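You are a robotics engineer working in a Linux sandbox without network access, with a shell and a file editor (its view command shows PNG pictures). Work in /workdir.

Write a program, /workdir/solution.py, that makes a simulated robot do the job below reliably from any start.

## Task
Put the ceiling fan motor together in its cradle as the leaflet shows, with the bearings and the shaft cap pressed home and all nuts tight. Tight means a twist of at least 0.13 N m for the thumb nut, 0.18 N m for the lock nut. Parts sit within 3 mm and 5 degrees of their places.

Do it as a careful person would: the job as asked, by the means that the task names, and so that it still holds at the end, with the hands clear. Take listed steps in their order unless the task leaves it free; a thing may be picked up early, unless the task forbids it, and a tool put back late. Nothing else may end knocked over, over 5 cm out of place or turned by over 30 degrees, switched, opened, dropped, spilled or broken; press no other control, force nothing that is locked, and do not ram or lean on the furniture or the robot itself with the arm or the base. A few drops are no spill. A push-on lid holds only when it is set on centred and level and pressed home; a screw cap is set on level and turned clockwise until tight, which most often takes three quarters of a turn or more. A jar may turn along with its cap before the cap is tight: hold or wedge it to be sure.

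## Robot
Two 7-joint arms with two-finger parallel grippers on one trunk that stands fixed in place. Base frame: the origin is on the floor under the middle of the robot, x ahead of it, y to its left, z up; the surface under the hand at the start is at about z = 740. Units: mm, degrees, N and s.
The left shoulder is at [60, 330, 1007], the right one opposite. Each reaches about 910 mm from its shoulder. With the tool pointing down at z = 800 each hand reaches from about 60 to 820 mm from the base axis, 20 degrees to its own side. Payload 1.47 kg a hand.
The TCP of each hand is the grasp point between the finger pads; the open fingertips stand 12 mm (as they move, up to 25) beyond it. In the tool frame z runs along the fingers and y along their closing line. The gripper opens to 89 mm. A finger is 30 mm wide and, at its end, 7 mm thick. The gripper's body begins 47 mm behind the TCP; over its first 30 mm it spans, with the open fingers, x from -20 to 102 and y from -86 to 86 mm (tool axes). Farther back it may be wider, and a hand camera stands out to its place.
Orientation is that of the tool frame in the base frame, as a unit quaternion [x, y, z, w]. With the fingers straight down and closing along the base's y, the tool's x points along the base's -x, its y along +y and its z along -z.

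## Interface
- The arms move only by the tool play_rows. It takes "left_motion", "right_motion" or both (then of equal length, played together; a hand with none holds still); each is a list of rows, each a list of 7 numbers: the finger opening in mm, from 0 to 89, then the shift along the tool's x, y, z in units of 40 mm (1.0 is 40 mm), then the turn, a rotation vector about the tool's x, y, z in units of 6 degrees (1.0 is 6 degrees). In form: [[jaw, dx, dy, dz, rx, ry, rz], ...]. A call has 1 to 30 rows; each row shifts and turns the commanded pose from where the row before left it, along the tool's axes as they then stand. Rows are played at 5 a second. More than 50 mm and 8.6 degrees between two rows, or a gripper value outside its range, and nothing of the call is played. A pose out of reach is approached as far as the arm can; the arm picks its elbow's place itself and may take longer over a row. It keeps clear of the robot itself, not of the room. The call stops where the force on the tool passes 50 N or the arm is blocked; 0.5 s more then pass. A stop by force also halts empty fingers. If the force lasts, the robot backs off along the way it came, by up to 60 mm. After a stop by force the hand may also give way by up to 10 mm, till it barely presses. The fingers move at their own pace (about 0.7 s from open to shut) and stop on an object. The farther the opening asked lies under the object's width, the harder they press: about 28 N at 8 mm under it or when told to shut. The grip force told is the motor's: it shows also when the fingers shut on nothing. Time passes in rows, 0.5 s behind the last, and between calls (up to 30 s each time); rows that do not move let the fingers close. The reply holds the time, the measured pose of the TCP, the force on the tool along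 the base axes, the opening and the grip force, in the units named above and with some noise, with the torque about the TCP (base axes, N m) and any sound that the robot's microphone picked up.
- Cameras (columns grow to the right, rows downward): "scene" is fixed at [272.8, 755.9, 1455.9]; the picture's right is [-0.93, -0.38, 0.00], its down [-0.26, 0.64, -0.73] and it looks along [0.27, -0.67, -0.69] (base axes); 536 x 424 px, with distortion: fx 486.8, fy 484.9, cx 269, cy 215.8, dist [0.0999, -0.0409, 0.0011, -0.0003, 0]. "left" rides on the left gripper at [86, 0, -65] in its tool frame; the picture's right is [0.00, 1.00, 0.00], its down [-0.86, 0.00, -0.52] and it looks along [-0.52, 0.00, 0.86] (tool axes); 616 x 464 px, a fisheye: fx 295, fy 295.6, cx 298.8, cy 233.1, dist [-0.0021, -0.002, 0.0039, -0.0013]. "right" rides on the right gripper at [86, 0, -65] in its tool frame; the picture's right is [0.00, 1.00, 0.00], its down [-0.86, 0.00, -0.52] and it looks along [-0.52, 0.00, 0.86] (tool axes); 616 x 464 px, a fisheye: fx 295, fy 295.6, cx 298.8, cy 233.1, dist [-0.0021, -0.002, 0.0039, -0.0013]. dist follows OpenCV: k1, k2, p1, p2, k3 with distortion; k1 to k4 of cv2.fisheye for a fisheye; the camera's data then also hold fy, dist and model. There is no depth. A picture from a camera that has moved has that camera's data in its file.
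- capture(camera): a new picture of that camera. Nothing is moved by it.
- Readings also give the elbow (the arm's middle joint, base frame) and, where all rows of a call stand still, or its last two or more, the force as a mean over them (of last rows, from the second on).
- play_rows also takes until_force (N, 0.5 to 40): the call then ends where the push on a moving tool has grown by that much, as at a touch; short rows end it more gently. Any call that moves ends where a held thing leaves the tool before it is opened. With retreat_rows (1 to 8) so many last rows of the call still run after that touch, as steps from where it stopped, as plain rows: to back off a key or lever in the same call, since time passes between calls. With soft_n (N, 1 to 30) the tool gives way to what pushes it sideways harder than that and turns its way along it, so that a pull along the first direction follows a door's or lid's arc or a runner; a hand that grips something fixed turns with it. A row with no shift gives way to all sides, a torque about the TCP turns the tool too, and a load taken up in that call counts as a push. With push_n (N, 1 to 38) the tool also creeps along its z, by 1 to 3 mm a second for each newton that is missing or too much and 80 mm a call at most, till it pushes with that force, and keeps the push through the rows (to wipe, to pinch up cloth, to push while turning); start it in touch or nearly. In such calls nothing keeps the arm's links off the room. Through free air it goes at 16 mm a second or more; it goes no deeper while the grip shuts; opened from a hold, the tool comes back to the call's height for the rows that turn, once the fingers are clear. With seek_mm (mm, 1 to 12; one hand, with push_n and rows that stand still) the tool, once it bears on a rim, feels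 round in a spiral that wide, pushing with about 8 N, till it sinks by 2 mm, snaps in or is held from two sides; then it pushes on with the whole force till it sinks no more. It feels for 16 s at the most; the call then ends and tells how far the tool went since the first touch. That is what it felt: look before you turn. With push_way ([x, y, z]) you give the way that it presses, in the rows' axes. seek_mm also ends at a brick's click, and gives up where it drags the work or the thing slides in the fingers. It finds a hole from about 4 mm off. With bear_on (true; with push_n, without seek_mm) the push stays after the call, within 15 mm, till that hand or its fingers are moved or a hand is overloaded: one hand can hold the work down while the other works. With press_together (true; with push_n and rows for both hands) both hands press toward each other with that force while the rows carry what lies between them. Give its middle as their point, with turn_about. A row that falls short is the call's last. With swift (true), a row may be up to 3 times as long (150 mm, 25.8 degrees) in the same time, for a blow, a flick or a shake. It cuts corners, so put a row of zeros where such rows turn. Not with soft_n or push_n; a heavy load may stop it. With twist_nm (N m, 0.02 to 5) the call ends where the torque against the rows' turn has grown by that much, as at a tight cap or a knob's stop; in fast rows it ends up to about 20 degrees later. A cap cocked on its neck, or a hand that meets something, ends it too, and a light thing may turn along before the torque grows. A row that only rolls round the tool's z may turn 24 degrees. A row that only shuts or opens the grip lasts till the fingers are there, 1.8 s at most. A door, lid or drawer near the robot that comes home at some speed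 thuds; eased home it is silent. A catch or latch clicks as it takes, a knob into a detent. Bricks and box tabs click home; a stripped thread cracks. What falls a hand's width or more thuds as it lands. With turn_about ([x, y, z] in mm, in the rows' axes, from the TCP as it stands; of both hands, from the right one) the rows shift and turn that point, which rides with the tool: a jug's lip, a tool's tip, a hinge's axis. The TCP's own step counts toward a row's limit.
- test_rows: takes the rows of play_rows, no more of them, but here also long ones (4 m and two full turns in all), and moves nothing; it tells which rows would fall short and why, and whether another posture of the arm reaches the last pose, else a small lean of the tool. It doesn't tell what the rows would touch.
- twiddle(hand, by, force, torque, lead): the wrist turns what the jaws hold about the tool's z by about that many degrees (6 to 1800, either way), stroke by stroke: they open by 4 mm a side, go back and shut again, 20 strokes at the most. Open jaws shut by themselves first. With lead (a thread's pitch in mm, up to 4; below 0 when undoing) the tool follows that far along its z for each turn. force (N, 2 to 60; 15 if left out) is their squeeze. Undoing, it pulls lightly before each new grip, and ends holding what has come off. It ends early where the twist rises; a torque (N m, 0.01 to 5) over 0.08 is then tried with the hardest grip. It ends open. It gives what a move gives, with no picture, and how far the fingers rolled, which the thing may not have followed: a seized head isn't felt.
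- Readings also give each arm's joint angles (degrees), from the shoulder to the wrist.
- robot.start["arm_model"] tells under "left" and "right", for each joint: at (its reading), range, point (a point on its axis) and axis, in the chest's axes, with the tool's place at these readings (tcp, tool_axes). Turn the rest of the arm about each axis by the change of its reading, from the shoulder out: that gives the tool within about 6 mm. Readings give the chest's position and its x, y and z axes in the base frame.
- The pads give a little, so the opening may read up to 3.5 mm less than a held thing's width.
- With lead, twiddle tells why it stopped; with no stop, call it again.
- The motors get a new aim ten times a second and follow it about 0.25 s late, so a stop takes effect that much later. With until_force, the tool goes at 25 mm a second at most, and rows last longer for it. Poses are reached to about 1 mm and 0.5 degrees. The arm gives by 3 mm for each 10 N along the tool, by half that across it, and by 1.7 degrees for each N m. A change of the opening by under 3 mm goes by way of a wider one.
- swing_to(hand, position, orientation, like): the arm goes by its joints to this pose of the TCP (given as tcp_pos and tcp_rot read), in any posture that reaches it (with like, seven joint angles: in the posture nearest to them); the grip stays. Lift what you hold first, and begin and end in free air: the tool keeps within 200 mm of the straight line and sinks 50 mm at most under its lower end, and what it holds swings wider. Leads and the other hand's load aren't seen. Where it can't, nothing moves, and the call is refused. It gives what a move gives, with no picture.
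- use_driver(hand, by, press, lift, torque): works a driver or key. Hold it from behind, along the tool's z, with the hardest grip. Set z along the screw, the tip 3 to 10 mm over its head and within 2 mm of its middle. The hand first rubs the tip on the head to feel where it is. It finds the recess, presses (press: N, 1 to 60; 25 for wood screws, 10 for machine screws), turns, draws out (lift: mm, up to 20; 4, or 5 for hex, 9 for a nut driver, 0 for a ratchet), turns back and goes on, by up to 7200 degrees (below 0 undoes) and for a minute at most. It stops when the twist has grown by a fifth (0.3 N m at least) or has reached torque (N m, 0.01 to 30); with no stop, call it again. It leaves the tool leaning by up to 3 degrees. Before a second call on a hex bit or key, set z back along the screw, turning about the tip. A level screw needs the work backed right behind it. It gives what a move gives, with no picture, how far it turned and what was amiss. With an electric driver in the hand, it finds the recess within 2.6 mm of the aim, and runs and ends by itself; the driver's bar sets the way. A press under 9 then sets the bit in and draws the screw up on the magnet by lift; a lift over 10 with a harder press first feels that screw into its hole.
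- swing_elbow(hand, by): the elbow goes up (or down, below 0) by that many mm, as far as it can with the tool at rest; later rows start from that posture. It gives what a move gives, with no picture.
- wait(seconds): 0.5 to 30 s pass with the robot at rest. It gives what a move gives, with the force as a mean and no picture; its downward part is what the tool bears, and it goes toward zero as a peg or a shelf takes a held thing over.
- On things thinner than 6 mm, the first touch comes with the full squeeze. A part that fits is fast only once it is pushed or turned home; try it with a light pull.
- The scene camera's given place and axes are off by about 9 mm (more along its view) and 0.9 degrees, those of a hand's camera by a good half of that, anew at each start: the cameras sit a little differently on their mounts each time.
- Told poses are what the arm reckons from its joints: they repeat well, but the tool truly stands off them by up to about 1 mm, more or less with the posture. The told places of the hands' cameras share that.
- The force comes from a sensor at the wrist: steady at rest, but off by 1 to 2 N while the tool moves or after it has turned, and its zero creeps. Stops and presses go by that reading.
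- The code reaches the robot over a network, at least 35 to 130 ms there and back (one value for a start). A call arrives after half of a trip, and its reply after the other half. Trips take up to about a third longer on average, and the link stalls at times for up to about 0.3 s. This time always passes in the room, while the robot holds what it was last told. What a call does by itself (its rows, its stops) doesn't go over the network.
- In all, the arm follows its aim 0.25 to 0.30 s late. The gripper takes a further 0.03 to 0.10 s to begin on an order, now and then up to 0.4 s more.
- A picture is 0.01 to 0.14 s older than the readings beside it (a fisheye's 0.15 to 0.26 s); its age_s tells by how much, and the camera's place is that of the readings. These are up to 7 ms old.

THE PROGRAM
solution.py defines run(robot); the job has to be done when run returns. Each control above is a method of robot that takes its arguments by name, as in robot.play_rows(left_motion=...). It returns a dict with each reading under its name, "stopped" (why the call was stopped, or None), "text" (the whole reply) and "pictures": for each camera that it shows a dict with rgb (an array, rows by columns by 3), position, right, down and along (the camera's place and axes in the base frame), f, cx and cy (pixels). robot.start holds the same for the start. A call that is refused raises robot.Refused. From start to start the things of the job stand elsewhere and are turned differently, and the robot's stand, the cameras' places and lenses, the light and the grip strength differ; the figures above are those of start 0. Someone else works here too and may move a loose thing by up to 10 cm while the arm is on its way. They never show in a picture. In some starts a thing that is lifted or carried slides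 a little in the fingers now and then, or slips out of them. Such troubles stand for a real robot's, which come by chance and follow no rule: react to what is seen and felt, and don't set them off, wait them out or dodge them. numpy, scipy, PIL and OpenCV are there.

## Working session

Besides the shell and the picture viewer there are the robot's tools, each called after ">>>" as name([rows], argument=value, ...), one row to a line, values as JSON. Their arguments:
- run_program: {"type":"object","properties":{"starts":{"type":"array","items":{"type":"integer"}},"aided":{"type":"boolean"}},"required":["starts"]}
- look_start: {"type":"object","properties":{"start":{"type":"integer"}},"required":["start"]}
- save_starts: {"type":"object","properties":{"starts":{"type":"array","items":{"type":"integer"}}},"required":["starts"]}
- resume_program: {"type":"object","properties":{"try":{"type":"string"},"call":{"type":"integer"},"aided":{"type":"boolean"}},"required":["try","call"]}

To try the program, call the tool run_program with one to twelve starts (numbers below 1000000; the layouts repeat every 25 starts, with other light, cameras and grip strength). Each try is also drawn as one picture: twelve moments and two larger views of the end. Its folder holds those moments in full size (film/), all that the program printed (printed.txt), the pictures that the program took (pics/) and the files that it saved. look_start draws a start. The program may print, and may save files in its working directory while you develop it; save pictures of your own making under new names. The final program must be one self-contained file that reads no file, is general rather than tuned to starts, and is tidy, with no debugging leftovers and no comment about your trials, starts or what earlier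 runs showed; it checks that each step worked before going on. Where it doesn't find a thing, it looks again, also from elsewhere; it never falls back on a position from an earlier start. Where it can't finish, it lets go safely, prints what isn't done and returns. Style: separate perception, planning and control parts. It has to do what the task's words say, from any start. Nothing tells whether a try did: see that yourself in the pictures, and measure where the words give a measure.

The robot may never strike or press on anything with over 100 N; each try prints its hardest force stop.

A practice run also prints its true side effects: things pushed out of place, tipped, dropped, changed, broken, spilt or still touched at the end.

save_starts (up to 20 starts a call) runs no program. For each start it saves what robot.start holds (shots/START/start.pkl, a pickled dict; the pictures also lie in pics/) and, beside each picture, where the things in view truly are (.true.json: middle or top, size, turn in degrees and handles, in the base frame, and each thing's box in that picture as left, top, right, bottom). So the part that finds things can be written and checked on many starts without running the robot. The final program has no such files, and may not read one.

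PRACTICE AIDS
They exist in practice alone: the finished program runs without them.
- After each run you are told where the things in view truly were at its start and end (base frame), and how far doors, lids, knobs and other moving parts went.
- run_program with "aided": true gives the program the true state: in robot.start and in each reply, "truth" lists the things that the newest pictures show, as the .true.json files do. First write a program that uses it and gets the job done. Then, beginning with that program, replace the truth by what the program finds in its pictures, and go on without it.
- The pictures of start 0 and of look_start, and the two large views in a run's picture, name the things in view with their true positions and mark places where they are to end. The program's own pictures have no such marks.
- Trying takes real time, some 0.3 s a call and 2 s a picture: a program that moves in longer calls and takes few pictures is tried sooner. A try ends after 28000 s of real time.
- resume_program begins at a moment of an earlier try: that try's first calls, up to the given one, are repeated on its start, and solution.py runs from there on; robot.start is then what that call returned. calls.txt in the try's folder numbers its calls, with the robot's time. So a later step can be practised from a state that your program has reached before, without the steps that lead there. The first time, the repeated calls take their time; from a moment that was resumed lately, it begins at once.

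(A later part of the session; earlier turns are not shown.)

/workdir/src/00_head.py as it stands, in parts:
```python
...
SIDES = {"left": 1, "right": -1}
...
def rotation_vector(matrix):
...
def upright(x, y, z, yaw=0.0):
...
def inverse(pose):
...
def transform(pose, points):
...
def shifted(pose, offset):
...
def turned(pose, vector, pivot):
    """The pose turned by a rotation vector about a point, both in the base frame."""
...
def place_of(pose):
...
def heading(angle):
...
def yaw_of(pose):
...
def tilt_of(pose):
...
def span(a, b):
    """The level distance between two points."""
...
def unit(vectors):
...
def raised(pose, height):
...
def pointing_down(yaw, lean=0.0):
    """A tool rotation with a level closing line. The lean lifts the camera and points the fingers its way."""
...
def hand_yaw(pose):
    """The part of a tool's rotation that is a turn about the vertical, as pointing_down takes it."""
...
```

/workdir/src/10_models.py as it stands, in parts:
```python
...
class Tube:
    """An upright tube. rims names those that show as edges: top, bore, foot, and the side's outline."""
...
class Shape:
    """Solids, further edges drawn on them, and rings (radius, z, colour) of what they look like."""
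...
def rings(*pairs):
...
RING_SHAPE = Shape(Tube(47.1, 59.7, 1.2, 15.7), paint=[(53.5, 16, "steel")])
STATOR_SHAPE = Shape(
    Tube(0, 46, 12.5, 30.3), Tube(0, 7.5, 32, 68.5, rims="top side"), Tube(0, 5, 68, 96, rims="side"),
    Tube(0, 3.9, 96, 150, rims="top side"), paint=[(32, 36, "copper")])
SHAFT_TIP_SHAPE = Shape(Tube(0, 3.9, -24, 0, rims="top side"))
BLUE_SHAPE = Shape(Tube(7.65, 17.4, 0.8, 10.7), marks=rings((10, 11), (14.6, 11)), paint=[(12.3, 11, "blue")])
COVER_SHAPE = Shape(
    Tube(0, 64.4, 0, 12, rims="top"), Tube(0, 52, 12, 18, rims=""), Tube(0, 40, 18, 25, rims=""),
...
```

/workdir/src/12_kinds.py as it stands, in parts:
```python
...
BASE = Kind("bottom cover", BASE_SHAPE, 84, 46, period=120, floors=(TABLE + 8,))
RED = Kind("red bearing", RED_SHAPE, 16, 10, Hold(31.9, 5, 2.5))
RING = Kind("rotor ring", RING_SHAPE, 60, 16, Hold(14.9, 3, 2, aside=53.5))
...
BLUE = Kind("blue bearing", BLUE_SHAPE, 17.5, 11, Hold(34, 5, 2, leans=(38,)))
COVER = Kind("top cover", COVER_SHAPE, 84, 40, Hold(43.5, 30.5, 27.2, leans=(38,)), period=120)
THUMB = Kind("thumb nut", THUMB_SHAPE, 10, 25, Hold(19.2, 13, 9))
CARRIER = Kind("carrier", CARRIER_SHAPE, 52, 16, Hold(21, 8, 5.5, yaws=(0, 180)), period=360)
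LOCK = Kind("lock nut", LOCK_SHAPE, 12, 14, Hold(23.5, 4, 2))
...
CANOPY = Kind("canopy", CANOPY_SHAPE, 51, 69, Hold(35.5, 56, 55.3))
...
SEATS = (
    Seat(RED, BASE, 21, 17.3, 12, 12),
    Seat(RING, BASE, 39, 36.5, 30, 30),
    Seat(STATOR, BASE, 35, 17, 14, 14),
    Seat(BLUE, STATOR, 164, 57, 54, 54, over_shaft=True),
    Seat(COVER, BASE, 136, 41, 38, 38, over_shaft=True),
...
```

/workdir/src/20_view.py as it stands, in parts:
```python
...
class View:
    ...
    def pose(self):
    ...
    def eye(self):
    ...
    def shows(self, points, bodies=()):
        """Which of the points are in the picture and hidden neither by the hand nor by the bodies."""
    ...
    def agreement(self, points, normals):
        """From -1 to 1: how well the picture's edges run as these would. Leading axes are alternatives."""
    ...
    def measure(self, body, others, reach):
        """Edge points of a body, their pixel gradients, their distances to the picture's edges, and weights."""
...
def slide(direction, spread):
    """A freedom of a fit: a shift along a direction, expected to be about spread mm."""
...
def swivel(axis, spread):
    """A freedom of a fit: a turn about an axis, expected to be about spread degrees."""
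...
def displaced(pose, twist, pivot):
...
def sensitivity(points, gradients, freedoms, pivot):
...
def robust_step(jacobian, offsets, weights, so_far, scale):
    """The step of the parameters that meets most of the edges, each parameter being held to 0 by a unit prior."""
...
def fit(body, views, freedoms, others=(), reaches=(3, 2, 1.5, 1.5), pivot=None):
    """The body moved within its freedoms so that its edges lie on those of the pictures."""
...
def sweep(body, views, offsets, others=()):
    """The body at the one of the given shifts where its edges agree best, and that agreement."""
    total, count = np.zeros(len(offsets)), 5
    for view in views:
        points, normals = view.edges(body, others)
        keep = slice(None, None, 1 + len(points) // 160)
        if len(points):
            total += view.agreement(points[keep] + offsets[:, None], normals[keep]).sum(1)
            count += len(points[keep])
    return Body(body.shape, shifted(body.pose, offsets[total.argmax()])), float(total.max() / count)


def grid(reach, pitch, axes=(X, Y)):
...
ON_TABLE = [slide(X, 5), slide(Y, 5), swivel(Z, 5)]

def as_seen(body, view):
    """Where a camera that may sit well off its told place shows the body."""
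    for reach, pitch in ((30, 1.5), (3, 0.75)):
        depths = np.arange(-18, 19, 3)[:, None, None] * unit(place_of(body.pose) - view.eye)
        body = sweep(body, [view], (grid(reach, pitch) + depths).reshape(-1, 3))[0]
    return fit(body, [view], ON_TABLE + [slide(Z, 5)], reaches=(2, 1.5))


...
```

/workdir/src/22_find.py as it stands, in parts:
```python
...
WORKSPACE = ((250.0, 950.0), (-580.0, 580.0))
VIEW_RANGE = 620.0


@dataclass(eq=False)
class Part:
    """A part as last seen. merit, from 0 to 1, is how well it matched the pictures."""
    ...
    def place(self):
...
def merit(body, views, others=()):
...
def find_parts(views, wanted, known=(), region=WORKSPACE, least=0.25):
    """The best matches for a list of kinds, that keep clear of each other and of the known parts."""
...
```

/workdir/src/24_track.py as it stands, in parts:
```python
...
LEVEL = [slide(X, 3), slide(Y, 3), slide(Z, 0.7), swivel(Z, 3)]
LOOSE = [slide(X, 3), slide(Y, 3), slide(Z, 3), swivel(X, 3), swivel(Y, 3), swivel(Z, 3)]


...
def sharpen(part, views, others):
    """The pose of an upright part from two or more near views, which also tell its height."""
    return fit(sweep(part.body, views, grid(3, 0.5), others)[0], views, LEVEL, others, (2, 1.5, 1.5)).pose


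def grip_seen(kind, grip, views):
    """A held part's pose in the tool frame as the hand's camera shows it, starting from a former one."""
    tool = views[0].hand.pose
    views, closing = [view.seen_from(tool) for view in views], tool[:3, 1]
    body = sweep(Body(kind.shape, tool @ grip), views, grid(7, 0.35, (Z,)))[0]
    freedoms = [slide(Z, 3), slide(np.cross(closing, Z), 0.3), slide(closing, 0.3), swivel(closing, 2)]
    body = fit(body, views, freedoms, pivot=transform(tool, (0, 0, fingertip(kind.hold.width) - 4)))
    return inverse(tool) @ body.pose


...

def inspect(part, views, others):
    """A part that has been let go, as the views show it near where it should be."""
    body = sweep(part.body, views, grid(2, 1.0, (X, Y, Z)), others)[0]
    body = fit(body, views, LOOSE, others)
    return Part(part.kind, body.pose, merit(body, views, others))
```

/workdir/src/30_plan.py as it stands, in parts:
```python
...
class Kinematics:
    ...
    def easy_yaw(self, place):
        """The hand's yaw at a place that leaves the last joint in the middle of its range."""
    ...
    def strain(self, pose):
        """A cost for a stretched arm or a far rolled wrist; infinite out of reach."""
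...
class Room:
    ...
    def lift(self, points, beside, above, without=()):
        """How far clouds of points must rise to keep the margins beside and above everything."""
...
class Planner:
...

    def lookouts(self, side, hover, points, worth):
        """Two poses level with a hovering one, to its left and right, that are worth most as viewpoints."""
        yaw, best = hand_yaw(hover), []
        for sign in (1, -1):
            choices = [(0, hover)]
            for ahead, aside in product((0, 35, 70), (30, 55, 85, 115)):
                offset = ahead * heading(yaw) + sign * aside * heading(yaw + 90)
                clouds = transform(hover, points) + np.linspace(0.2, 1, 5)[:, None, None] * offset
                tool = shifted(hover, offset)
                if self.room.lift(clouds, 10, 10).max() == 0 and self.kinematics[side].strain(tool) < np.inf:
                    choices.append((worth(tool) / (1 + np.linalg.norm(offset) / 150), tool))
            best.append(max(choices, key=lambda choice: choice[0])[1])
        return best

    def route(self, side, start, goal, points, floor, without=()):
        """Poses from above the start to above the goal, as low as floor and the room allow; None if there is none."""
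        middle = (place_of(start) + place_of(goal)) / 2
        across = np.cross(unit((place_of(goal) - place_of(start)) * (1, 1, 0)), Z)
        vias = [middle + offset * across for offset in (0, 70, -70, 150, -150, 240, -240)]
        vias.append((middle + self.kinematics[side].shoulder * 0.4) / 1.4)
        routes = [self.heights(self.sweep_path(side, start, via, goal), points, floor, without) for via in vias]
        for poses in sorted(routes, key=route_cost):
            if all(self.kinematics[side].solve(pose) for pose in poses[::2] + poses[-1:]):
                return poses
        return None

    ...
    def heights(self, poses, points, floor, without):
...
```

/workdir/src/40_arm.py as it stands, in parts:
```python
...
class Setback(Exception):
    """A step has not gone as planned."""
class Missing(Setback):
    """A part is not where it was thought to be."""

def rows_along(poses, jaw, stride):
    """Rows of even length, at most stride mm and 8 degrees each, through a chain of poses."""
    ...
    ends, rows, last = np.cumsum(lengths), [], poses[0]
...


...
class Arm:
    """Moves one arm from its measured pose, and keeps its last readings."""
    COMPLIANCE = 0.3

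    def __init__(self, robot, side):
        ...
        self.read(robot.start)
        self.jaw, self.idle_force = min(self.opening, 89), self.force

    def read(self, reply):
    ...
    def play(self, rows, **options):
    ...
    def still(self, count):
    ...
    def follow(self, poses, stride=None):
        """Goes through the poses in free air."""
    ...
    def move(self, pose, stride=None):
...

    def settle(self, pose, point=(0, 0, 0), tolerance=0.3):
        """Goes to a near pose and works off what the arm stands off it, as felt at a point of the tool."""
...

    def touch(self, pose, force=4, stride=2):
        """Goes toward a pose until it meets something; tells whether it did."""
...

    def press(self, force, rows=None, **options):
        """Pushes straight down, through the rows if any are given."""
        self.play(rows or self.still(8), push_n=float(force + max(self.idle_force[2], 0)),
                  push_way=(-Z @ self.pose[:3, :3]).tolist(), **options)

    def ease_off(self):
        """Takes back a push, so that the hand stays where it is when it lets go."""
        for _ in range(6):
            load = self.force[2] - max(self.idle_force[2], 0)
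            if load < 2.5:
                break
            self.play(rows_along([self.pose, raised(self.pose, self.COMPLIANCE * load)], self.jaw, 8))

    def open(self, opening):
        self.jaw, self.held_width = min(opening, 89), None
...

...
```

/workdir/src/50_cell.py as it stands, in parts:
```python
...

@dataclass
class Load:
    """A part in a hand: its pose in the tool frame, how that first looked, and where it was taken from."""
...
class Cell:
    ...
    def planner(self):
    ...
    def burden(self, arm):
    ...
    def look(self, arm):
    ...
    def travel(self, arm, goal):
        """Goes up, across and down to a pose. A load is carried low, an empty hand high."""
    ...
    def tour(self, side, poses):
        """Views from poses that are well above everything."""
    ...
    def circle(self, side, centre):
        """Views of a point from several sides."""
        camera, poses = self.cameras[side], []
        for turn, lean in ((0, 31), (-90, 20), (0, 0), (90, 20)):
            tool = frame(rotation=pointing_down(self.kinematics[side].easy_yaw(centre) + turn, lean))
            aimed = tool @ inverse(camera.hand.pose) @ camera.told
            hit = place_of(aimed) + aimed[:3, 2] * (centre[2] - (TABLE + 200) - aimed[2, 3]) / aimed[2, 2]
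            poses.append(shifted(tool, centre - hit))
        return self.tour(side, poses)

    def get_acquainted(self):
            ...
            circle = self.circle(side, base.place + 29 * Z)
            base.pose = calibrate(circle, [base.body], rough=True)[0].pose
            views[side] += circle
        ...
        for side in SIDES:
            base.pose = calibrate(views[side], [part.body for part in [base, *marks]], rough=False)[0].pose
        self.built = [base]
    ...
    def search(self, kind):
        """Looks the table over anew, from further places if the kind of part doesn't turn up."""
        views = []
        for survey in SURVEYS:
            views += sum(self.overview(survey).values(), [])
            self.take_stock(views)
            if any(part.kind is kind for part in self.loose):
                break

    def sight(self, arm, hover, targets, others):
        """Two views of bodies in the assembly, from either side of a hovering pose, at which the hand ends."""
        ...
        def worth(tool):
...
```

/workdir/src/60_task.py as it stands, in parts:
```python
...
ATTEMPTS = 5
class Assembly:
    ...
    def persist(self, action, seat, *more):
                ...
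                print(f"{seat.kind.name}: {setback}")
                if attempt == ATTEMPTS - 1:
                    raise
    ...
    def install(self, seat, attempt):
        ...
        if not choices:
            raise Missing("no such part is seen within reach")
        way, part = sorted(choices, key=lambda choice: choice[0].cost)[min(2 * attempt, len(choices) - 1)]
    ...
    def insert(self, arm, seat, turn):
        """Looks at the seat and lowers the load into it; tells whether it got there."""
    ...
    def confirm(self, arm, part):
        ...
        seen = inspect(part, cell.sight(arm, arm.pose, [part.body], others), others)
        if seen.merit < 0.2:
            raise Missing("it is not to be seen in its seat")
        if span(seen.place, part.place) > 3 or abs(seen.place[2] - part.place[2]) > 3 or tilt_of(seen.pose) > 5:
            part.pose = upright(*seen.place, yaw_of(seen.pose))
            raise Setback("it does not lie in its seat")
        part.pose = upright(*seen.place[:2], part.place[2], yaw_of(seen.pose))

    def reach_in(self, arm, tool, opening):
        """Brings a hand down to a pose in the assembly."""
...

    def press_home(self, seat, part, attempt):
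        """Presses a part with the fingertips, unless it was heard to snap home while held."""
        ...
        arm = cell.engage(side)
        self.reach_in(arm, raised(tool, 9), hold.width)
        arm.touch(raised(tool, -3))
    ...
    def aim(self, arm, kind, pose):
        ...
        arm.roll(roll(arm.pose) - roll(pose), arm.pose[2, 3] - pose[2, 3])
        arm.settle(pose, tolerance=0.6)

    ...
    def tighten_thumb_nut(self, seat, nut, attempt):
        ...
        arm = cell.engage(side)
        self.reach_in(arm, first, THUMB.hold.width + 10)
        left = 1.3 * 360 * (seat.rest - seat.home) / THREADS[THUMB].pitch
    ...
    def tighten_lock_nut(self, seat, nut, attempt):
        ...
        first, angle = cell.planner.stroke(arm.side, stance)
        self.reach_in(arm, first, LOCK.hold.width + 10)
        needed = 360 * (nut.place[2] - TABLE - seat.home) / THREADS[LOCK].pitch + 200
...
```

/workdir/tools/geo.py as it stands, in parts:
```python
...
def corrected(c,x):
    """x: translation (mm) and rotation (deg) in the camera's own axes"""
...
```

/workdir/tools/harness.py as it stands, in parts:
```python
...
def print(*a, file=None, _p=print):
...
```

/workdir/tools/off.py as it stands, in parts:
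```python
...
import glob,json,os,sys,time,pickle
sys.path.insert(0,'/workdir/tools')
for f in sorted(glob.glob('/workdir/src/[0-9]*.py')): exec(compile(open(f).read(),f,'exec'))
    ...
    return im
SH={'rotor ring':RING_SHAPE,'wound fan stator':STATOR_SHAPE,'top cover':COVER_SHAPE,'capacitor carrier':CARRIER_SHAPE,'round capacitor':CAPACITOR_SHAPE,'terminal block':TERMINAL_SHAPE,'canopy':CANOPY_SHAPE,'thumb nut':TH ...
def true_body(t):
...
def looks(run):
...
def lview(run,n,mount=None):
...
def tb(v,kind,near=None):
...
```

```bash
cd /workdir; sed -n 27,172p runs/024_start1/log.txt | cut -c1-220
```

```text
  54   87.3 === STEP 0 red bearing cpu 29 mem 615 08:30:22
  54   87.3 # pick red bearing left lean 0
  55  112.2   . l open 2  327.8 449.3 1028.4 y-179.4 l31 o48.5 F [-1.4  1.5  3.9] 
  56  115.7   . l follow 14  591.3 201.1 847.4 y119.6 l0 o48.5 F [-0.8  1.6  3.1] 
  57  116.6   . l follow 2  591.3 201.7 829.8 y120.2 l0 o48.5 F [-1.   1.3  3.3] 
  59  117.7 recognise red bearing [59] was (591.1 201.8 740.0 y0.0 t0.0) now (589.2 203.7 740.0 y-0.0 t0.0) m0.72 TRUE(590.0 201.0 740..750 y-108 t0)
  60  119.2   . l follow 4  588.4 204.2 794.4 y120.1 l0 o48.5 F [-1.2  1.5  3.3] 
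  61  120.1   . l settle 2  589.7 203.7 794.6 y120.1 l0 o48.5 F [-1.1  1.5  3.3] 
  62  121.1   . l settle 2  589.6 203.6 794.7 y120.1 l0 o48.5 F [-1.1  1.4  3.2] 
  63  122.0   . l settle 2  589.6 203.6 794.6 y119.6 l0 o48.5 F [-1.   1.4  3. ] 
  64  123.0   . l settle 2  588.3 204.0 794.5 y120.1 l0 o48.5 F [-0.9  1.4  3.1] 
  65  124.8   . l touch 6 {'until_force': 5} 589.2 203.9 773.1 y120.1 l0 o48.5 F [-0.2 -0.1  0.2] 
  67  125.8 sharpen red bearing [59, 67] was (589.2 203.7 740.0 y-0.0 t0.0) now (589.2 203.4 740.5 y-0.0 t0.0) s0.65 TRUE(590.0 201.0 740..750 y-108 t0)
  68  126.9   . l settle 2  589.4 203.3 770.3 y120.1 l0 o48.5 F [-0.1  0.1  0. ] 
  69  128.3   . l open 2  589.3 203.3 770.2 y120.1 l0 o31.2 F [-0.1  0.   0.1] 
  71  129.3 grip_seen red bearing [71] was (589.4 203.4 740.5 y0.0 t0.0) now (589.4 203.4 740.7 y0.0 t0.5) s0.54 TRUE(591.0 202.0 740..750 y-107 t0)
  72  130.8   . l follow 4  589.3 203.2 789.8 y120.1 l0 o31.2 F [ 0.   0.  -0.3] 
  73  132.1   . l follow 3  590.0 203.5 813.5 y120.2 l0 o31.2 F [-0.2 -0.3 -0.6] 
  74  134.8   . l follow 11  581.0 19.2 807.5 y104.8 l0 o31.2 F [ 0.1  0.  -0.4] 
  75  135.8   . l follow 2  583.0 20.3 804.5 y104.8 l0 o31.2 F [-0.1 -0.1 -0.6] 
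  76  136.8   . l follow 2  582.9 20.3 803.6 y105.3 l0 o31.2 F [ 0.3 -0.1 -0.6] 
  79  138.9   . l follow 2  582.0 19.9 804.5 y104.8 l0 o31.2 F [ 0.  -0.1 -0.8] 
  82  141.0   . l follow 2  582.6 20.0 803.5 y105.3 l0 o31.2 F [-0.1  0.2 -0.6] 
  82  141.0 grip_seen red bearing [78, 81] was (582.1 19.9 774.9 y-15.3 t0.6) now (581.7 19.9 775.0 y-15.3 t1.1) s0.67 TRUE(583.0 18.0 774..784 y-123 t0)
  82  141.0 sharpen bottom cover [78, 81] was (582.7 20.1 748.0 y-0.1 t0.0) now (581.3 22.4 748.3 y-0.9 t0.0) s0.46 TRUE(581.5 20.0 748..794 y0 t0)
  82  141.0 # lower (581.3 22.4 767.3 y-15.9 t0.0) .. (581.3 22.4 748.3 y-15.9 t0.0) stop 757.6, tool-foot 29.5
  83  142.1   . l follow 2  581.5 22.7 804.2 y103.9 l1 o31.2 F [ 0.1 -0.2 -0.6] 
  84  143.0   . l touch 2 {'until_force': 4} 581.7 22.9 796.5 y104.5 l1 o31.2 F [0.  0.1 0. ] 
  85  144.1   . l settle 2  581.4 21.8 796.8 y103.9 l0 o31.2 F [-0.2  0.1 -0.5] 
  86  145.0   . l settle 2  580.7 22.9 796.5 y103.9 l0 o31.2 F [-0.1  0.1 -0.4] 
  87  146.0   . l settle 2  582.4 22.6 797.2 y104.5 l0 o31.2 F [ 0.  -0.2 -0.2] 
  88  147.1   . l settle 2  581.4 22.7 796.8 y104.1 l1 o31.2 F [ 0.1  0.1 -0.4] 
  89  149.7   . l touch 10 {'until_force': 4} 581.4 22.1 783.5 y104.1 l1 o31.2 F [-0.3  0.   1.4] stopped in row 10 (left hand): the force on the tool changed by as much as was asked
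  90  151.8   . l press 8 {'push_n': 10.0} 581.5 21.6 782.7 y104.1 l1 o31.2 F [-2.2  1.6  9.9] 
  91  152.6   . l ease_off 1  581.4 21.7 782.7 y104.1 l1 o31.2 F [-0.1 -0.4  5.1] 
  92  153.4   . l ease_off 1  581.4 21.7 782.7 y104.1 l1 o31.2 F [ 0.5 -1.   3.6] 
  93  154.1   . l ease_off 1  581.2 22.3 782.7 y104.1 l1 o31.2 F [ 0.2 -1.1  2.5] 
  94  154.9   . l ease_off 1  581.1 22.5 782.7 y104.1 l1 o31.2 F [-0.3  0.1  1. ] 
  95  156.1   . l open 2  581.0 22.5 782.7 y104.1 l1 o41.2 F [-0.2  0.   0.1] 
  96  157.2   . l follow 3  581.3 22.6 800.9 y104.2 l1 o41.2 F [-0.1 -0.3 -0.2] 
  97  158.2   . l follow 2  581.1 22.6 800.8 y104.2 l1 o41.2 F [-0.1 -0.1 -0.1] 
 100  160.4   . l follow 2  581.1 22.6 800.8 y104.2 l1 o41.2 F [-0.1 -0.2  0. ] 
 103  162.5   . l follow 2  581.1 22.6 800.8 y104.2 l1 o41.2 F [0.  0.  0.1] 
 103  162.5 inspect red bearing [99, 102] want (581.3 22.4 752.0 y-15.9 t0.0) seen (581.4 21.0 754.3 y-15.9 t1.3) m0.64 TRUE(582.0 21.0 752..762 y-122 t0)
 103  162.5 # press_home 
 104  163.9   . l open 2  581.5 22.8 801.1 y104.1 l1 o10.1 F [0.  0.  0.1] 
 105  164.9   . l follow 2  581.6 22.5 826.8 y104.2 l1 o10.1 F [-0.2  0.2 -0.2] 
 106  165.9   . l settle 2  581.6 21.2 820.2 y104.2 l0 o10.1 F [ 0.1 -0.1 -0.1] 
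 107  166.9   . l settle 2  581.4 21.1 821.3 y104.2 l0 o10.1 F [ 0.  -0.1 -0.1] 
 108  167.8   . l settle 2  581.4 21.1 821.3 y103.7 l0 o10.1 F [ 0.  -0.2  0. ] 
 109  168.8   . l settle 2  581.3 20.9 820.3 y104.2 l0 o10.1 F [-0.1  0.   0.1] 
 110  170.8   . l touch 7 {'until_force': 5} 581.7 20.7 795.5 y104.2 l0 o10.1 F [ 0.1 -0.1  0.2] 
 111  171.7   . l settle 2  581.8 20.5 796.8 y103.6 l0 o10.1 F [ 0.  -0.2  0. ] 
 112  172.7   . l settle 2  581.3 21.1 795.7 y104.2 l0 o10.1 F [ 0.1 -0.1 -0.2] 
 113  173.6   . l settle 2  581.2 21.2 795.7 y104.1 l0 o10.1 F [0.1 0.  0. ] 
 114  174.6   . l settle 2  581.1 21.4 796.7 y104.2 l0 o10.1 F [ 0.  -0.1 -0.1] 
 115  176.8   . l touch 7 {'until_force': 4} 581.6 20.1 786.3 y104.1 l0 o10.1 F [-0.3 -0.2  0.7] heard: snap / stopped in row 7 (left hand): the force on the tool changed by as much as was asked
 116  179.0   . l press 8 {'push_n': 18.0} 582.6 19.8 786.1 y104.2 l0 o10.1 F [-3.3  4.4 17.4] 
 117  179.7   . l ease_off 1  582.3 19.8 786.2 y104.2 l0 o10.1 F [-1.1  1.9  9.4] 
 118  180.5   . l ease_off 1  582.4 19.8 786.2 y104.2 l0 o10.1 F [-1.2  0.6  6.2] 
 119  181.3   . l ease_off 1  582.1 19.7 786.3 y104.1 l0 o10.1 F [-0.4 -0.5  3.4] 
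 120  182.0   . l ease_off 1  581.7 19.7 786.2 y104.1 l0 o10.1 F [ 0.5 -1.3  2.2] 
 121  183.2   . l follow 3  581.3 20.7 801.4 y104.2 l0 o10.1 F [-0.2  0.1 -0.1] 
 121  183.2 === STEP 1 rotor ring cpu 31 mem 615 08:32:50
 121  183.2 # pick rotor ring left lean 0
 122  185.2   . l open 2  581.3 20.7 801.3 y104.2 l0 o31.2 F [-0.1  0.   0. ] 
 123  186.5   . l follow 3  581.1 20.5 838.6 y104.2 l0 o31.2 F [-0.2  0.2  0. ] 
 124  189.6   . l follow 13  718.7 336.2 845.6 y119.9 l0 o31.2 F [-0.3  0.2  0.4] 
 125  190.6   . l follow 2  716.0 337.2 827.9 y119.9 l0 o31.2 F [-0.3  0.3  0.3] 
 127  191.6 recognise rotor ring [127] was (762.9 364.0 740.0 y0.0 t0.0) now (759.0 363.8 740.0 y-0.0 t0.0) m0.65 TRUE(760.0 362.0 740..756 y-14 t0)
 128  193.3   . l follow 4  712.2 337.1 793.3 y119.9 l0 o31.2 F [-0.3  0.1  0.4] 
 129  194.3   . l settle 2  713.4 337.5 793.5 y119.9 l0 o31.2 F [-0.4  0.3  0.4] 
 130  195.2   . l settle 2  712.0 336.4 792.9 y119.9 l0 o31.2 F [-0.5  0.1  0.3] 
 131  196.2   . l settle 2  712.7 337.1 792.8 y120.4 l0 o31.2 F [-0.3  0.3  0.1] 
 132  197.2   . l settle 2  712.8 337.1 792.9 y119.9 l0 o31.2 F [-0.4  0.3  0.3] 
 133  198.9   . l touch 6 {'until_force': 5} 713.2 337.3 771.4 y119.9 l0 o31.2 F [-0.1  0.   0.1] 
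 135  199.9 sharpen rotor ring [127, 135] was (759.0 363.8 740.0 y-0.0 t0.0) now (759.0 363.8 740.2 y0.0 t0.0) s0.62 TRUE(760.0 362.0 740..756 y-14 t0)
 136  201.1   . l settle 2  712.5 336.4 768.8 y120.1 l0 o31.2 F [-0.1 -0.1 -0.1] 
 137  202.0   . l settle 2  712.5 336.7 768.8 y120.1 l0 o31.2 F [-0.1 -0.1 -0.1] 
 138  203.0   . l settle 2  713.2 338.1 767.7 y120.1 l1 o31.2 F [-0.1 -0.2  0.1] 
 139  203.9   . l settle 2  712.4 337.0 768.8 y119.6 l0 o31.2 F [-0.1 -0.2  0. ] 
 140  205.3   . l open 2  712.5 337.0 768.8 y119.7 l0 o14.8 F [0.1 0.  0.2] 
 142  206.3 grip_seen rotor ring [142] was (758.5 363.9 740.2 y0.0 t0.0) now (758.4 364.1 740.4 y0.0 t0.5) s0.55 TRUE(758.0 363.0 740..756 y-13 t0)
 143  207.9   . l follow 4  712.7 336.1 787.8 y119.6 l0 o14.8 F [ 0.2 -0.1 -4. ] 
 144  213.0   . l follow 22  528.9 22.1 836.4 y89.2 l0 o15.2 F [ 0.1 -0.3 -4.8] 
 145  214.4   . l follow 4  498.7 59.2 836.3 y88.9 l0 o15.2 F [ 0.2 -0.2 -4.6] 
 148  217.5   . l follow 7  583.9 56.3 836.1 y88.9 l0 o15.2 F [ 0.1 -0.1 -4.7] 
 151  220.2   . l follow 5  527.8 23.9 836.3 y88.9 l0 o15.2 F [ 0.3  0.  -4.4] 
 151  220.2 grip_seen rotor ring [147, 150] was (637.1 56.0 807.7 y-30.9 t0.5) now (637.0 56.6 804.8 y-30.9 t1.2) s0.42 TRUE(636.0 55.0 804..824 y-44 t1)
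 151  220.2 sharpen bottom cover [147, 150] was (581.3 22.4 748.0 y-0.9 t0.0) now (581.1 21.2 748.5 y-1.0 t0.0) s0.57 TRUE(582.5 20.0 748..794 y0 t0)
 151  220.2 # lower (581.1 21.2 785.5 y-31.0 t0.0) .. (581.1 21.2 766.5 y-31.0 t0.0) stop 777.0, tool-foot 31.6
 152  221.2   . l follow 2  527.6 21.1 836.3 y88.4 l1 o15.2 F [ 0.2  0.1 -4.9] 
 153  222.6   . l touch 4 {'until_force': 4} 528.3 21.6 816.6 y89.0 l1 o15.2 F [ 0.1  0.  -4.1] 
 154  223.6   . l settle 2  527.8 21.8 817.9 y88.5 l0 o15.2 F [ 0.1 -0.2 -4.1] 
 155  224.5   . l settle 2  527.6 21.8 817.5 y88.5 l1 o15.2 F [ 0.1 -0.1 -4.1] 
 156  225.5   . l settle 2  528.5 21.3 816.5 y89.0 l1 o15.2 F [-0.1  0.1 -3.9] 
 157  227.2   . l settle 2  528.2 21.5 817.4 y88.5 l0 o15.2 F [ 0.  -0.1 -4. ] 
 158  229.7   . l touch 10 {'until_force': 4} 528.2 21.7 804.4 y88.4 l0 o15.2 F [ 0.4 -0.4 -4.1] stopped in row 10 (left hand): the force on the tool changed by as much as was asked
 159  231.9   . l press 8 {'push_n': 5.0} 528.5 21.5 801.9 y88.5 l0 o15.2 F [ 0.9 -0.5  0.1] 
 160  234.7   . l open 2  527.7 21.8 801.1 y88.9 l1 o23.6 F [ 0.1  0.7 -0.3] 
 161  235.8   . l follow 3  527.4 21.4 824.6 y88.7 l1 o23.6 F [0.1 0.1 0.2] 
 162  237.1   . l follow 3  497.9 57.6 824.9 y88.7 l1 o23.6 F [ 0.   0.2 -0.1] 
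 165  239.6   . l follow 4  557.7 20.3 824.0 y88.7 l1 o23.6 F [0.1 0.  0.2] 
 168  241.7   . l follow 2  528.3 21.7 825.0 y88.7 l0 o23.6 F [0.  0.  0.1] 
 168  241.7 inspect rotor ring [164, 167] want (581.1 21.2 770.0 y-31.0 t0.0) seen (580.3 21.7 769.1 y-31.0 t0.9) m0.57 TRUE(581.0 20.0 770..786 y-44 t0)
 168  241.7 === STEP 2 stator cpu 33 mem 615 08:34:36
 168  241.7 # pick stator left lean 15
 169  243.1   . l open 2  528.5 21.6 824.9 y88.7 l1 o23.6 F [0.  0.1 0.1] 
 170  244.4   . l follow 3  527.7 21.6 862.6 y88.7 l1 o23.6 F [0.2 0.2 0.1] 
 171  247.2   . l follow 11  713.9 147.4 957.7 y165.0 l15 o23.6 F [-0.3  0.5  1.3] 
 173  248.3 recognise stator [173] was (713.3 148.0 750.0 y0.0 t0.0) now (711.1 149.3 750.0 y0.0 t0.0) m0.31 TRUE(713.0 148.0 750..900 y-93 t0)
 174  249.8   . l follow 4  711.4 149.3 922.3 y165.0 l15 o23.6 F [-0.1  0.2  1.7] 
 175  250.7   . l settle 2  711.1 148.8 923.4 y164.9 l15 o23.6 F [-0.3  0.3  1.4] 
 176  251.7   . l settle 2  712.4 149.3 922.3 y165.0 l15 o23.6 F [-0.2  0.4  1.5] 
 177  252.7   . l settle 2  710.9 149.8 923.3 y165.0 l15 o23.6 F [-0.4  0.5  1.2] 
 178  253.6   . l settle 2  711.6 148.9 922.8 y164.9 l15 o23.6 F [-0.5  0.3  1.6] 
 179  255.4   . l touch 6 {'until_force': 5} 711.0 149.0 900.9 y165.0 l15 o23.6 F [ 0.1  0.1 -0.1] 
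 181  256.4 sharpen stator [173, 181] was (711.1 149.3 750.0 y0.0 t0.0) now (710.9 149.1 749.8 y0.0 t0.0) s0.37 TRUE(713.0 148.0 750..900 y-93 t0)
 182  257.5   . l settle 2  711.1 149.3 897.7 y165.0 l15 o23.6 F [ 0.1 -0.1  0. ] 
 183  258.5   . l settle 2  711.6 148.6 897.7 y165.0 l15 o23.6 F [ 0.1 -0.1  0. ] 
 184  259.4   . l settle 2  711.3 149.1 897.7 y164.9 l15 o23.6 F [-0.1  0.  -0.2] 
 185  260.6   . l open 2  711.0 148.3 898.2 y164.9 l15 o8.0 F [-0.3 -1.9  0.5] 
 187  261.7 grip_seen stator [187] was (710.8 150.0 749.8 y0.0 t0.0) now (711.1 149.9 752.1 y0.0 t0.2) s0.40 TRUE(713.0 149.0 750..901 y-93 t0)
 188  263.2   . l follow 4  711.4 148.9 916.8 y164.9 l15 o8.0 F [ 0.1  0.1 -6.9] 
 189  266.0   . l follow 11  580.6 19.6 936.9 y148.9 l15 o8.0 F [-0.2  0.1 -6.7] 
 190  267.6   . l follow 5  505.1 30.2 936.3 y148.9 l15 o8.0 F [ 0.1  0.  -6.6] 
 193  271.3   . l follow 10  624.1 93.8 936.7 y149.3 l16 o8.0 F [ 0.1  0.2 -6.7] 
 196  274.2   . l follow 6  580.6 19.8 937.0 y149.0 l16 o8.0 F [ 0.1  0.1 -6.6] 
 196  274.2 grip_seen stator [192, 195] was (624.9 94.3 790.4 y-15.7 t0.4) now (623.5 94.3 788.6 y-15.7 t0.3) s0.47 TRUE(625.0 92.0 788..940 y-109 t1)
 196  274.2 sharpen bottom cover [192, 195] was (581.1 21.2 748.0 y-1.0 t0.0) now (579.3 22.2 747.8 y-1.6 t0.0) s0.44 TRUE(580.5 20.0 748..794 y0 t0)
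 196  274.2 # lower (579.3 22.2 780.8 y-16.6 t0.0) .. (579.3 22.2 749.8 y-16.6 t0.0) stop 756.8, tool-foot 150.1
 197  275.3   . l follow 2  579.0 21.2 936.9 y148.4 l16 o8.0 F [ 0.   0.  -6.8] 
 198  276.2   . l touch 2 {'until_force': 4} 579.5 22.0 930.4 y148.4 l16 o8.0 F [ 0.2 -0.1 -6.3] 
 199  277.2   . l settle 2  578.9 21.2 931.6 y148.4 l16 o8.0 F [ 0.   0.  -6.6] 
 200  278.1   . l settle 2  579.3 21.1 931.3 y148.4 l16 o8.0 F [-0.1  0.1 -6.5] 
 201  279.1   . l settle 2  579.5 21.5 930.7 y148.6 l16 o8.0 F [ 0.1 -0.2 -6.8] 
 202  280.1   . l settle 2  579.6 21.5 930.8 y148.6 l16 o8.0 F [ 0.  -0.1 -6.5] 
 203  283.8   . l touch 16 {'until_force': 4} 579.0 20.8 901.7 y148.2 l16 o8.0 F [ 0.   0.3 -5.2] 
 204  286.0   . l press 8 {'push_n': 5.0} 579.2 20.9 901.7 y148.2 l16 o8.0 F [ 0.2 -0.2 -2.5] 
 205  288.0   . l open 2  579.3 21.0 901.8 y148.2 l16 o16.3 F [ 0.  -0.1 -0.1] 
 206  289.5   . l follow 5  578.9 21.0 946.5 y148.2 l16 o16.3 F [ 0.2  0.  -0.1] 
 207  290.6   . l follow 2  563.0 -3.8 946.8 y148.2 l16 o16.3 F [ 0.  -0.1 -0.1] 
 210  292.9   . l follow 3  594.7 46.2 946.6 y148.2 l16 o16.3 F [-0.2  0.1  0. ] 
 213  295.0   . l follow 2  578.6 21.2 946.1 y148.2 l16 o16.3 F [-0.2 -0.1 -0.1] 
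 213  295.0 inspect stator [209, 212] want (579.3 22.2 754.0 y-16.6 t0.0) seen (582.0 21.4 761.2 y-16.6 t1.0) m0.45 TRUE(581.0 20.0 754..904 y-111 t0)
 213  295.0 !!! stator: it does not lie in its seat
```

```bash
cd /workdir; cat > tools/ed.py <<'E'
"""edit helper: R(file_prefix, old, new)"""
import glob
def R(pre,a,b):
    f=glob.glob(f'/workdir/src/{pre}*.py')[0] if pre[0].isdigit() else '/workdir/'+pre
    s=open(f).read(); assert s.count(a)==1,(pre,s.count(a),a[:80]); open(f,'w').write(s.replace(a,b))
def D(pre,start,end,new):
    """replace from start up to (not including) end"""
    f=glob.glob(f'/workdir/src/{pre}*.py')[0] if pre[0].isdigit() else '/workdir/'+pre
    s=open(f).read(); assert s.count(start)==1,(pre,s.count(start),start); i=s.index(start); j=s.index(end,i+1) if end else len(s)
    open(f,'w').write(s[:i]+new+s[j:])
E
cat > /tmp/e1.py <<'E'
import sys; sys.path.insert(0,'/workdir/tools')
from ed import *
D('10','STATOR_SHAPE = Shape(','BLUE_SHAPE','''STATOR_SHAPE = Shape(
    Tube(0, 6, 0, 12.5, rims=""), Tube(0, 46, 12.8, 30.4), Tube(0, 7.4, 32, 68.7, rims="top side"),
    Tube(0, 5, 68, 96, rims="side"), Tube(0, 3.9, 96, 149.3, rims="side"),
    marks=rings((41.5, 34.5), (21.5, 33), (3.2, 149.8)), paint=[(32, 36, "copper")])
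SHAFT_TIP_SHAPE = Shape(Tube(0, 3.9, -24, -0.7, rims="side"), marks=rings((3.2, -0.2)))
''')
R('20','''            total += view.agreement(points[keep] + offsets[:, None], normals[keep]).sum(1)
''','''            total += np.concatenate([view.agreement(points[keep] + batch[:, None], normals[keep]).sum(1)
                                     for batch in np.array_split(offsets, 1 + len(offsets) // 500)])
''')
D('20','def as_seen(','',
'''def as_seen(body, view, reach):
    """Where a camera that may sit off its told place shows the body, within a reach."""
    for width, pitch in ((reach, 1.5), (2.25, 0.75)):
        depths = grid(max(0.6 * width, 3), 3, [unit(place_of(body.pose) - view.eye)])
        body = sweep(body, [view], (grid(width, pitch) + depths[:, None]).reshape(-1, 3))[0]
    return fit(body, [view], ON_TABLE + [slide(Z, 5)], reaches=(2, 1.5))


def calibrate(views, bodies, reach):
    """Corrects the mount that the views of one camera share, from upright bodies at known heights.

    Each view first finds the bodies on its own, within the reach. Returns them as placed anew.
    """
    own = 3 * np.array(ON_TABLE)
    spreads = np.array([slide(X, 4), slide(Y, 4), slide(Z, 8)] + [swivel(axis, 0.6) for axis in np.eye(3)])
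    mount, starts = views[0].mount, [body.pose for body in bodies]
    amounts = np.zeros(6 + 3 * len(bodies))
    amounts[:6] = np.r_[place_of(mount), rotation_vector(mount)] / spreads.diagonal()
    for alone in (True, False, False, False, False):
        blocks = []
        for view, (index, body) in product(views, enumerate(bodies)):
            if np.linalg.norm(view.eye - place_of(body.pose)) > VIEW_RANGE or not view.shows(place_of(body.pose)[None]):
                continue
            seen = as_seen(body, view, reach) if alone else body
            points, gradients, offsets, weights = view.measure(seen, (), 1.5)
            moved = transform(body.pose @ inverse(seen.pose), points)
            camera = spreads @ np.kron(np.eye(2), view.pose[:3, :3].T)
            jacobian = np.zeros((len(points), len(amounts)))
            jacobian[:, :6] = -sensitivity(moved, gradients, camera, view.eye)
            jacobian[:, 6 + 3 * index:9 + 3 * index] = sensitivity(moved, gradients, own, place_of(body.pose))
            blocks.append((jacobian, offsets + ((points - moved) * gradients).sum(1), weights))
        amounts += robust_step(*map(np.concatenate, zip(*blocks)), amounts, reach / 6 if alone else 0.4)
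        mount[:] = displaced(np.eye(4), amounts[:6] @ spreads, np.zeros(3))
        bodies = [Body(body.shape, displaced(start, row @ own, place_of(start)))
                  for body, start, row in zip(bodies, starts, amounts[6:].reshape(-1, 3))]
    return bodies
''')
R('22','VIEW_RANGE = 620.0\n','')
R('20','''@dataclass
class Body:''','''VIEW_RANGE = 620.0


@dataclass
class Body:''')
R('24','grid(3, 0.5), others)[0], views, LEVEL','grid(5, 0.5), others)[0], views, LEVEL')
R('24','grid(7, 0.35, (Z,))','grid(10, 0.35, (Z,))')
R('24','LOOSE = [slide(X, 3), slide(Y, 3), slide(Z, 3), swivel(X, 3), swivel(Y, 3), swivel(Z, 3)]\n','')
D('24','def inspect(','','''def inspect(part, views, others):
    """A part that has been let go, as the views show it near where it should be."""
    body = Body(part.kind.shape, sharpen(part, views, others))
    return Part(part.kind, body.pose, merit(body, views, others))
''')
D('30','    def lookouts(','    def route(','''    def lookouts(self, side, hover, points, worth):
        """Two poses to the left and right of a hovering one, or a little higher, that are worth most as viewpoints."""
        yaw, best = hand_yaw(hover), []
        for sign in (1, -1):
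            choices = [(0, hover)]
            for ahead, aside in product((0, 35, 70), (30, 55, 85, 115)):
                offset = ahead * heading(yaw) + sign * aside * heading(yaw + 90)
                clouds = transform(hover, points) + np.linspace(0, 1, 7)[:, None, None] * offset
                rise = self.room.lift(clouds, 10, 10).max()
                tool = shifted(hover, offset + rise * Z)
                if rise < 45 and self.kinematics[side].strain(tool) < np.inf:
                    choices.append((worth(tool) / (1 + (np.linalg.norm(offset) + 3 * rise) / 150), tool))
            best.append(max(choices, key=lambda choice: choice[0])[1])
        return best

''')
R('50','''        views = []
        for lookout in self.planner.lookouts(arm.side, hover, self.burden(arm), worth):
            arm.follow([hover, lookout])
            views.append(self.look(arm))
        arm.move(hover)
''','''        views, back = [], []
        for lookout in self.planner.lookouts(arm.side, hover, self.burden(arm), worth):
            above = raised(hover, lookout[2, 3] - hover[2, 3])
            arm.follow([*back, above, lookout])
            views.append(self.look(arm))
            back = [above]
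        arm.follow([*back, hover])
''')
R('50','''            poses.append(shifted(tool, centre - hit))
        return self.tour(side, poses)
''','''            inward = unit((kinematics.shoulder - centre) * (1, 1, 0))
            choices = (shifted(tool, centre - hit + distance * inward) for distance in range(0, 150, 20))
            poses += [pose for pose in choices if kinematics.strain(pose) < np.inf][:1]
        return self.tour(side, poses)
''')
R('50','camera, poses = self.cameras[side], []','camera, kinematics, poses = self.cameras[side], self.kinematics[side], []')
R('50','pointing_down(self.kinematics[side].easy_yaw(centre) + turn, lean)','pointing_down(kinematics.easy_yaw(centre) + turn, lean)')
R('50','[base.body], rough=True)','[base.body], 30)')
R('50','[base, *marks]], rough=False)','[base, *marks]], 9)')
D('40','    def settle(','    def touch(','''    def settle(self, pose, point=(0, 0, 0), tolerance=0.5):
        """Goes to a near pose and works off what the arm stands off it, as felt at a point of the tool."""
        for _ in range(4):
            here = transform(self.pose, point)
            shift, turn = transform(pose, point) - here, rotation_vector(pose[:3, :3] @ self.pose[:3, :3].T)
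            turn *= np.linalg.norm(turn) > tolerance + 0.15
            if np.linalg.norm(shift * (1, 1, 0.4)) < tolerance and not turn.any():
                break
            share = 1 if np.linalg.norm(shift) > 2.5 else 0.7
            goal = shifted(turned(self.pose, share * turn, here), share * shift)
            self.play(rows_along([self.pose, goal], self.jaw, 8) + self.still(1))

''')
D('40','    def press(','    def open(','''    def press(self, force, rows=None, **options):
        """Pushes straight down, through the rows if any are given."""
        self.play(rows or self.still(8), push_n=force, push_way=(-Z @ self.pose[:3, :3]).tolist(), **options)

    def ease_off(self):
        """Takes back a push, so that the hand stays where it is when it lets go."""
        level = self.pose[2, 3]
        for _ in range(4):
            if self.force[2] < 2.5 or self.pose[2, 3] > level + 0.7:
                break
            self.play(rows_along([self.pose, raised(self.pose, self.COMPLIANCE * self.force[2])], self.jaw, 8))

''')
R('40','COMPLIANCE = 0.3','COMPLIANCE = 0.5')
R('40','self.jaw, self.idle_force = min(self.opening, 89), self.force','self.jaw = min(self.opening, 89)')
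R('60','''        if span(seen.place, part.place) > 3 or abs(seen.place[2] - part.place[2]) > 3 or tilt_of(seen.pose) > 5:
            part.pose = upright(*seen.place, yaw_of(seen.pose))
            raise Setback("it does not lie in its seat")
''','')
R('60','if seen.merit < 0.2:','if seen.merit < 0.15:')
D('60','    def reach_in(','    def press_home(','''    def reach_in(self, arm, part, tool, opening):
        """Brings a hand down to a pose at a part of the assembly, by its own sight. Returns that pose as corrected."""
        cell = self.cell
        arm.open(opening)
        cell.travel(arm, raised(tool, 35))
        shift = (place_of(sharpen(part, [cell.look(arm)], cell.bodies(part))) - part.place) * (1, 1, 0)
        part.pose, tool = shifted(part.pose, shift), shifted(tool, shift)
        arm.settle(raised(tool, 25))
        if arm.touch(tool, 5, 4):
            raise Setback("the hand met something on its way down")
        arm.settle(tool)
        return tool

''')
R('60','self.reach_in(arm, raised(tool, 9), hold.width)','tool = raised(self.reach_in(arm, part, raised(tool, 9), hold.width), -9)')
R('60','self.reach_in(arm, first, THUMB.hold.width + 10)','first = self.reach_in(arm, nut, first, THUMB.hold.width + 10)')
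R('60','self.reach_in(arm, first, LOCK.hold.width + 10)','first = self.reach_in(arm, nut, first, LOCK.hold.width + 10)')
R('60','arm.settle(pose, tolerance=0.6)','arm.settle(pose, tolerance=0.8)')
R('60','''                if attempt == ATTEMPTS - 1:''','''                if attempt == ATTEMPTS - 1 or isinstance(setback, Lost):''')
R('60','''            raise Missing("no such part is seen within reach")''','''            raise (Lost if attempt > 1 else Missing)("no such part is seen within reach")''')
R('40','''def rows_along(''','''class Lost(Setback):
    """A part has been searched for in vain."""


def rows_along(''')
E
python3 /tmp/e1.py
cat > /tmp/t16.py <<'E'
import sys; sys.path.insert(0,'/workdir/tools')
from off import *
import resource
run=sys.argv[1]; d,L=looks(run); N=int(sys.argv[2])
M={s:np.eye(4) for s in SIDES}
views={s:[lview(run,n,M[s]) for n,l in L.items() if l['side']==s and n<N] for s in SIDES}
t=time.process_time()
base=max([b for s in SIDES for b in find_parts(views[s][:4],[BASE],least=.18)],key=lambda p:p.merit)
for s in SIDES: base.pose=calibrate(views[s][4:],[base.body],30)[0].pose; print(s,place_of(M[s]),rotation_vector(M[s]),time.process_time()-t)
ev=views['left']+views['right']
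marks=find_parts(ev,[RED,RING,BLUE,COVER,CARRIER,CANOPY],[base]); print(time.process_time()-t)
for rep in range(2):
  for s in SIDES: base.pose=calibrate(views[s],[p.body for p in [base,*marks]],9)[0].pose; print(s,place_of(M[s]),rotation_vector(M[s]),time.process_time()-t)
loose=find_parts(ev,[s.kind for s in SEATS],[base]); print(time.process_time()-t)
for p in loose:
    T=[tb(v,p.kind,p.place) for v in ev]; T=min([x for x in T if x],key=lambda b:span(place_of(b.pose),p.place)); print(p.kind.name,'%.2f'%p.merit,p.place-place_of(T.pose),end='; ')
print(resource.getrusage(0).ru_maxrss/1024)
E
python3 /tmp/t16.py 024_start1 56
```

```text
left [0.82 0.87 0.48] [-0.43 -0.23  1.02] 3.6147722899999994
right [ 0.11 -4.71 -1.75] [ 0.17 -0.06 -0.19] 5.115932024999999
11.704574682
left [0.2  1.31 0.33] [-0.34 -0.1  -0.42] 13.678228760000001
right [ 0.52 -5.57 -1.85] [-0.   -0.14  0.4 ] 15.560214059000002
left [0.24 1.28 0.35] [-0.34 -0.11 -0.42] 17.599067145
right [ 0.5  -5.6  -1.86] [-0.01 -0.14  0.4 ] 19.476334139
32.648524959999996
rotor ring 0.60 [-2.21  2.35  0.  ]; canopy 0.58 [0.52 0.53 0.  ]; red bearing 0.56 [1.1  0.75 0.  ]; shaft cap 0.53 [0.11 0.65 0.  ]; blue bearing 0.48 [-1.79  3.21  0.  ]; lock nut 0.48 [0.16 0.6  0.  ]; carrier 0.46 [-0.53  3.95  0.  ]; top cover 0.45 [1.37 0.28 0.  ]; terminal block 0.41 [1.34 0.99 0.  ]; thumb nut 0.40 [0.47 0.63 0.  ]; thumb nut 0.39 [-1.53  2.57  0.  ]; thumb nut 0.36 [0.25 0.62 0.  ]; stator 0.32 [ 0.23 -0.22  0.  ]; capacitor 0.30 [0.88 0.39 0.  ]; 302.3046875
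```

```bash
cd /workdir; python3 tools/build.py
```

```text
1915 lines
```

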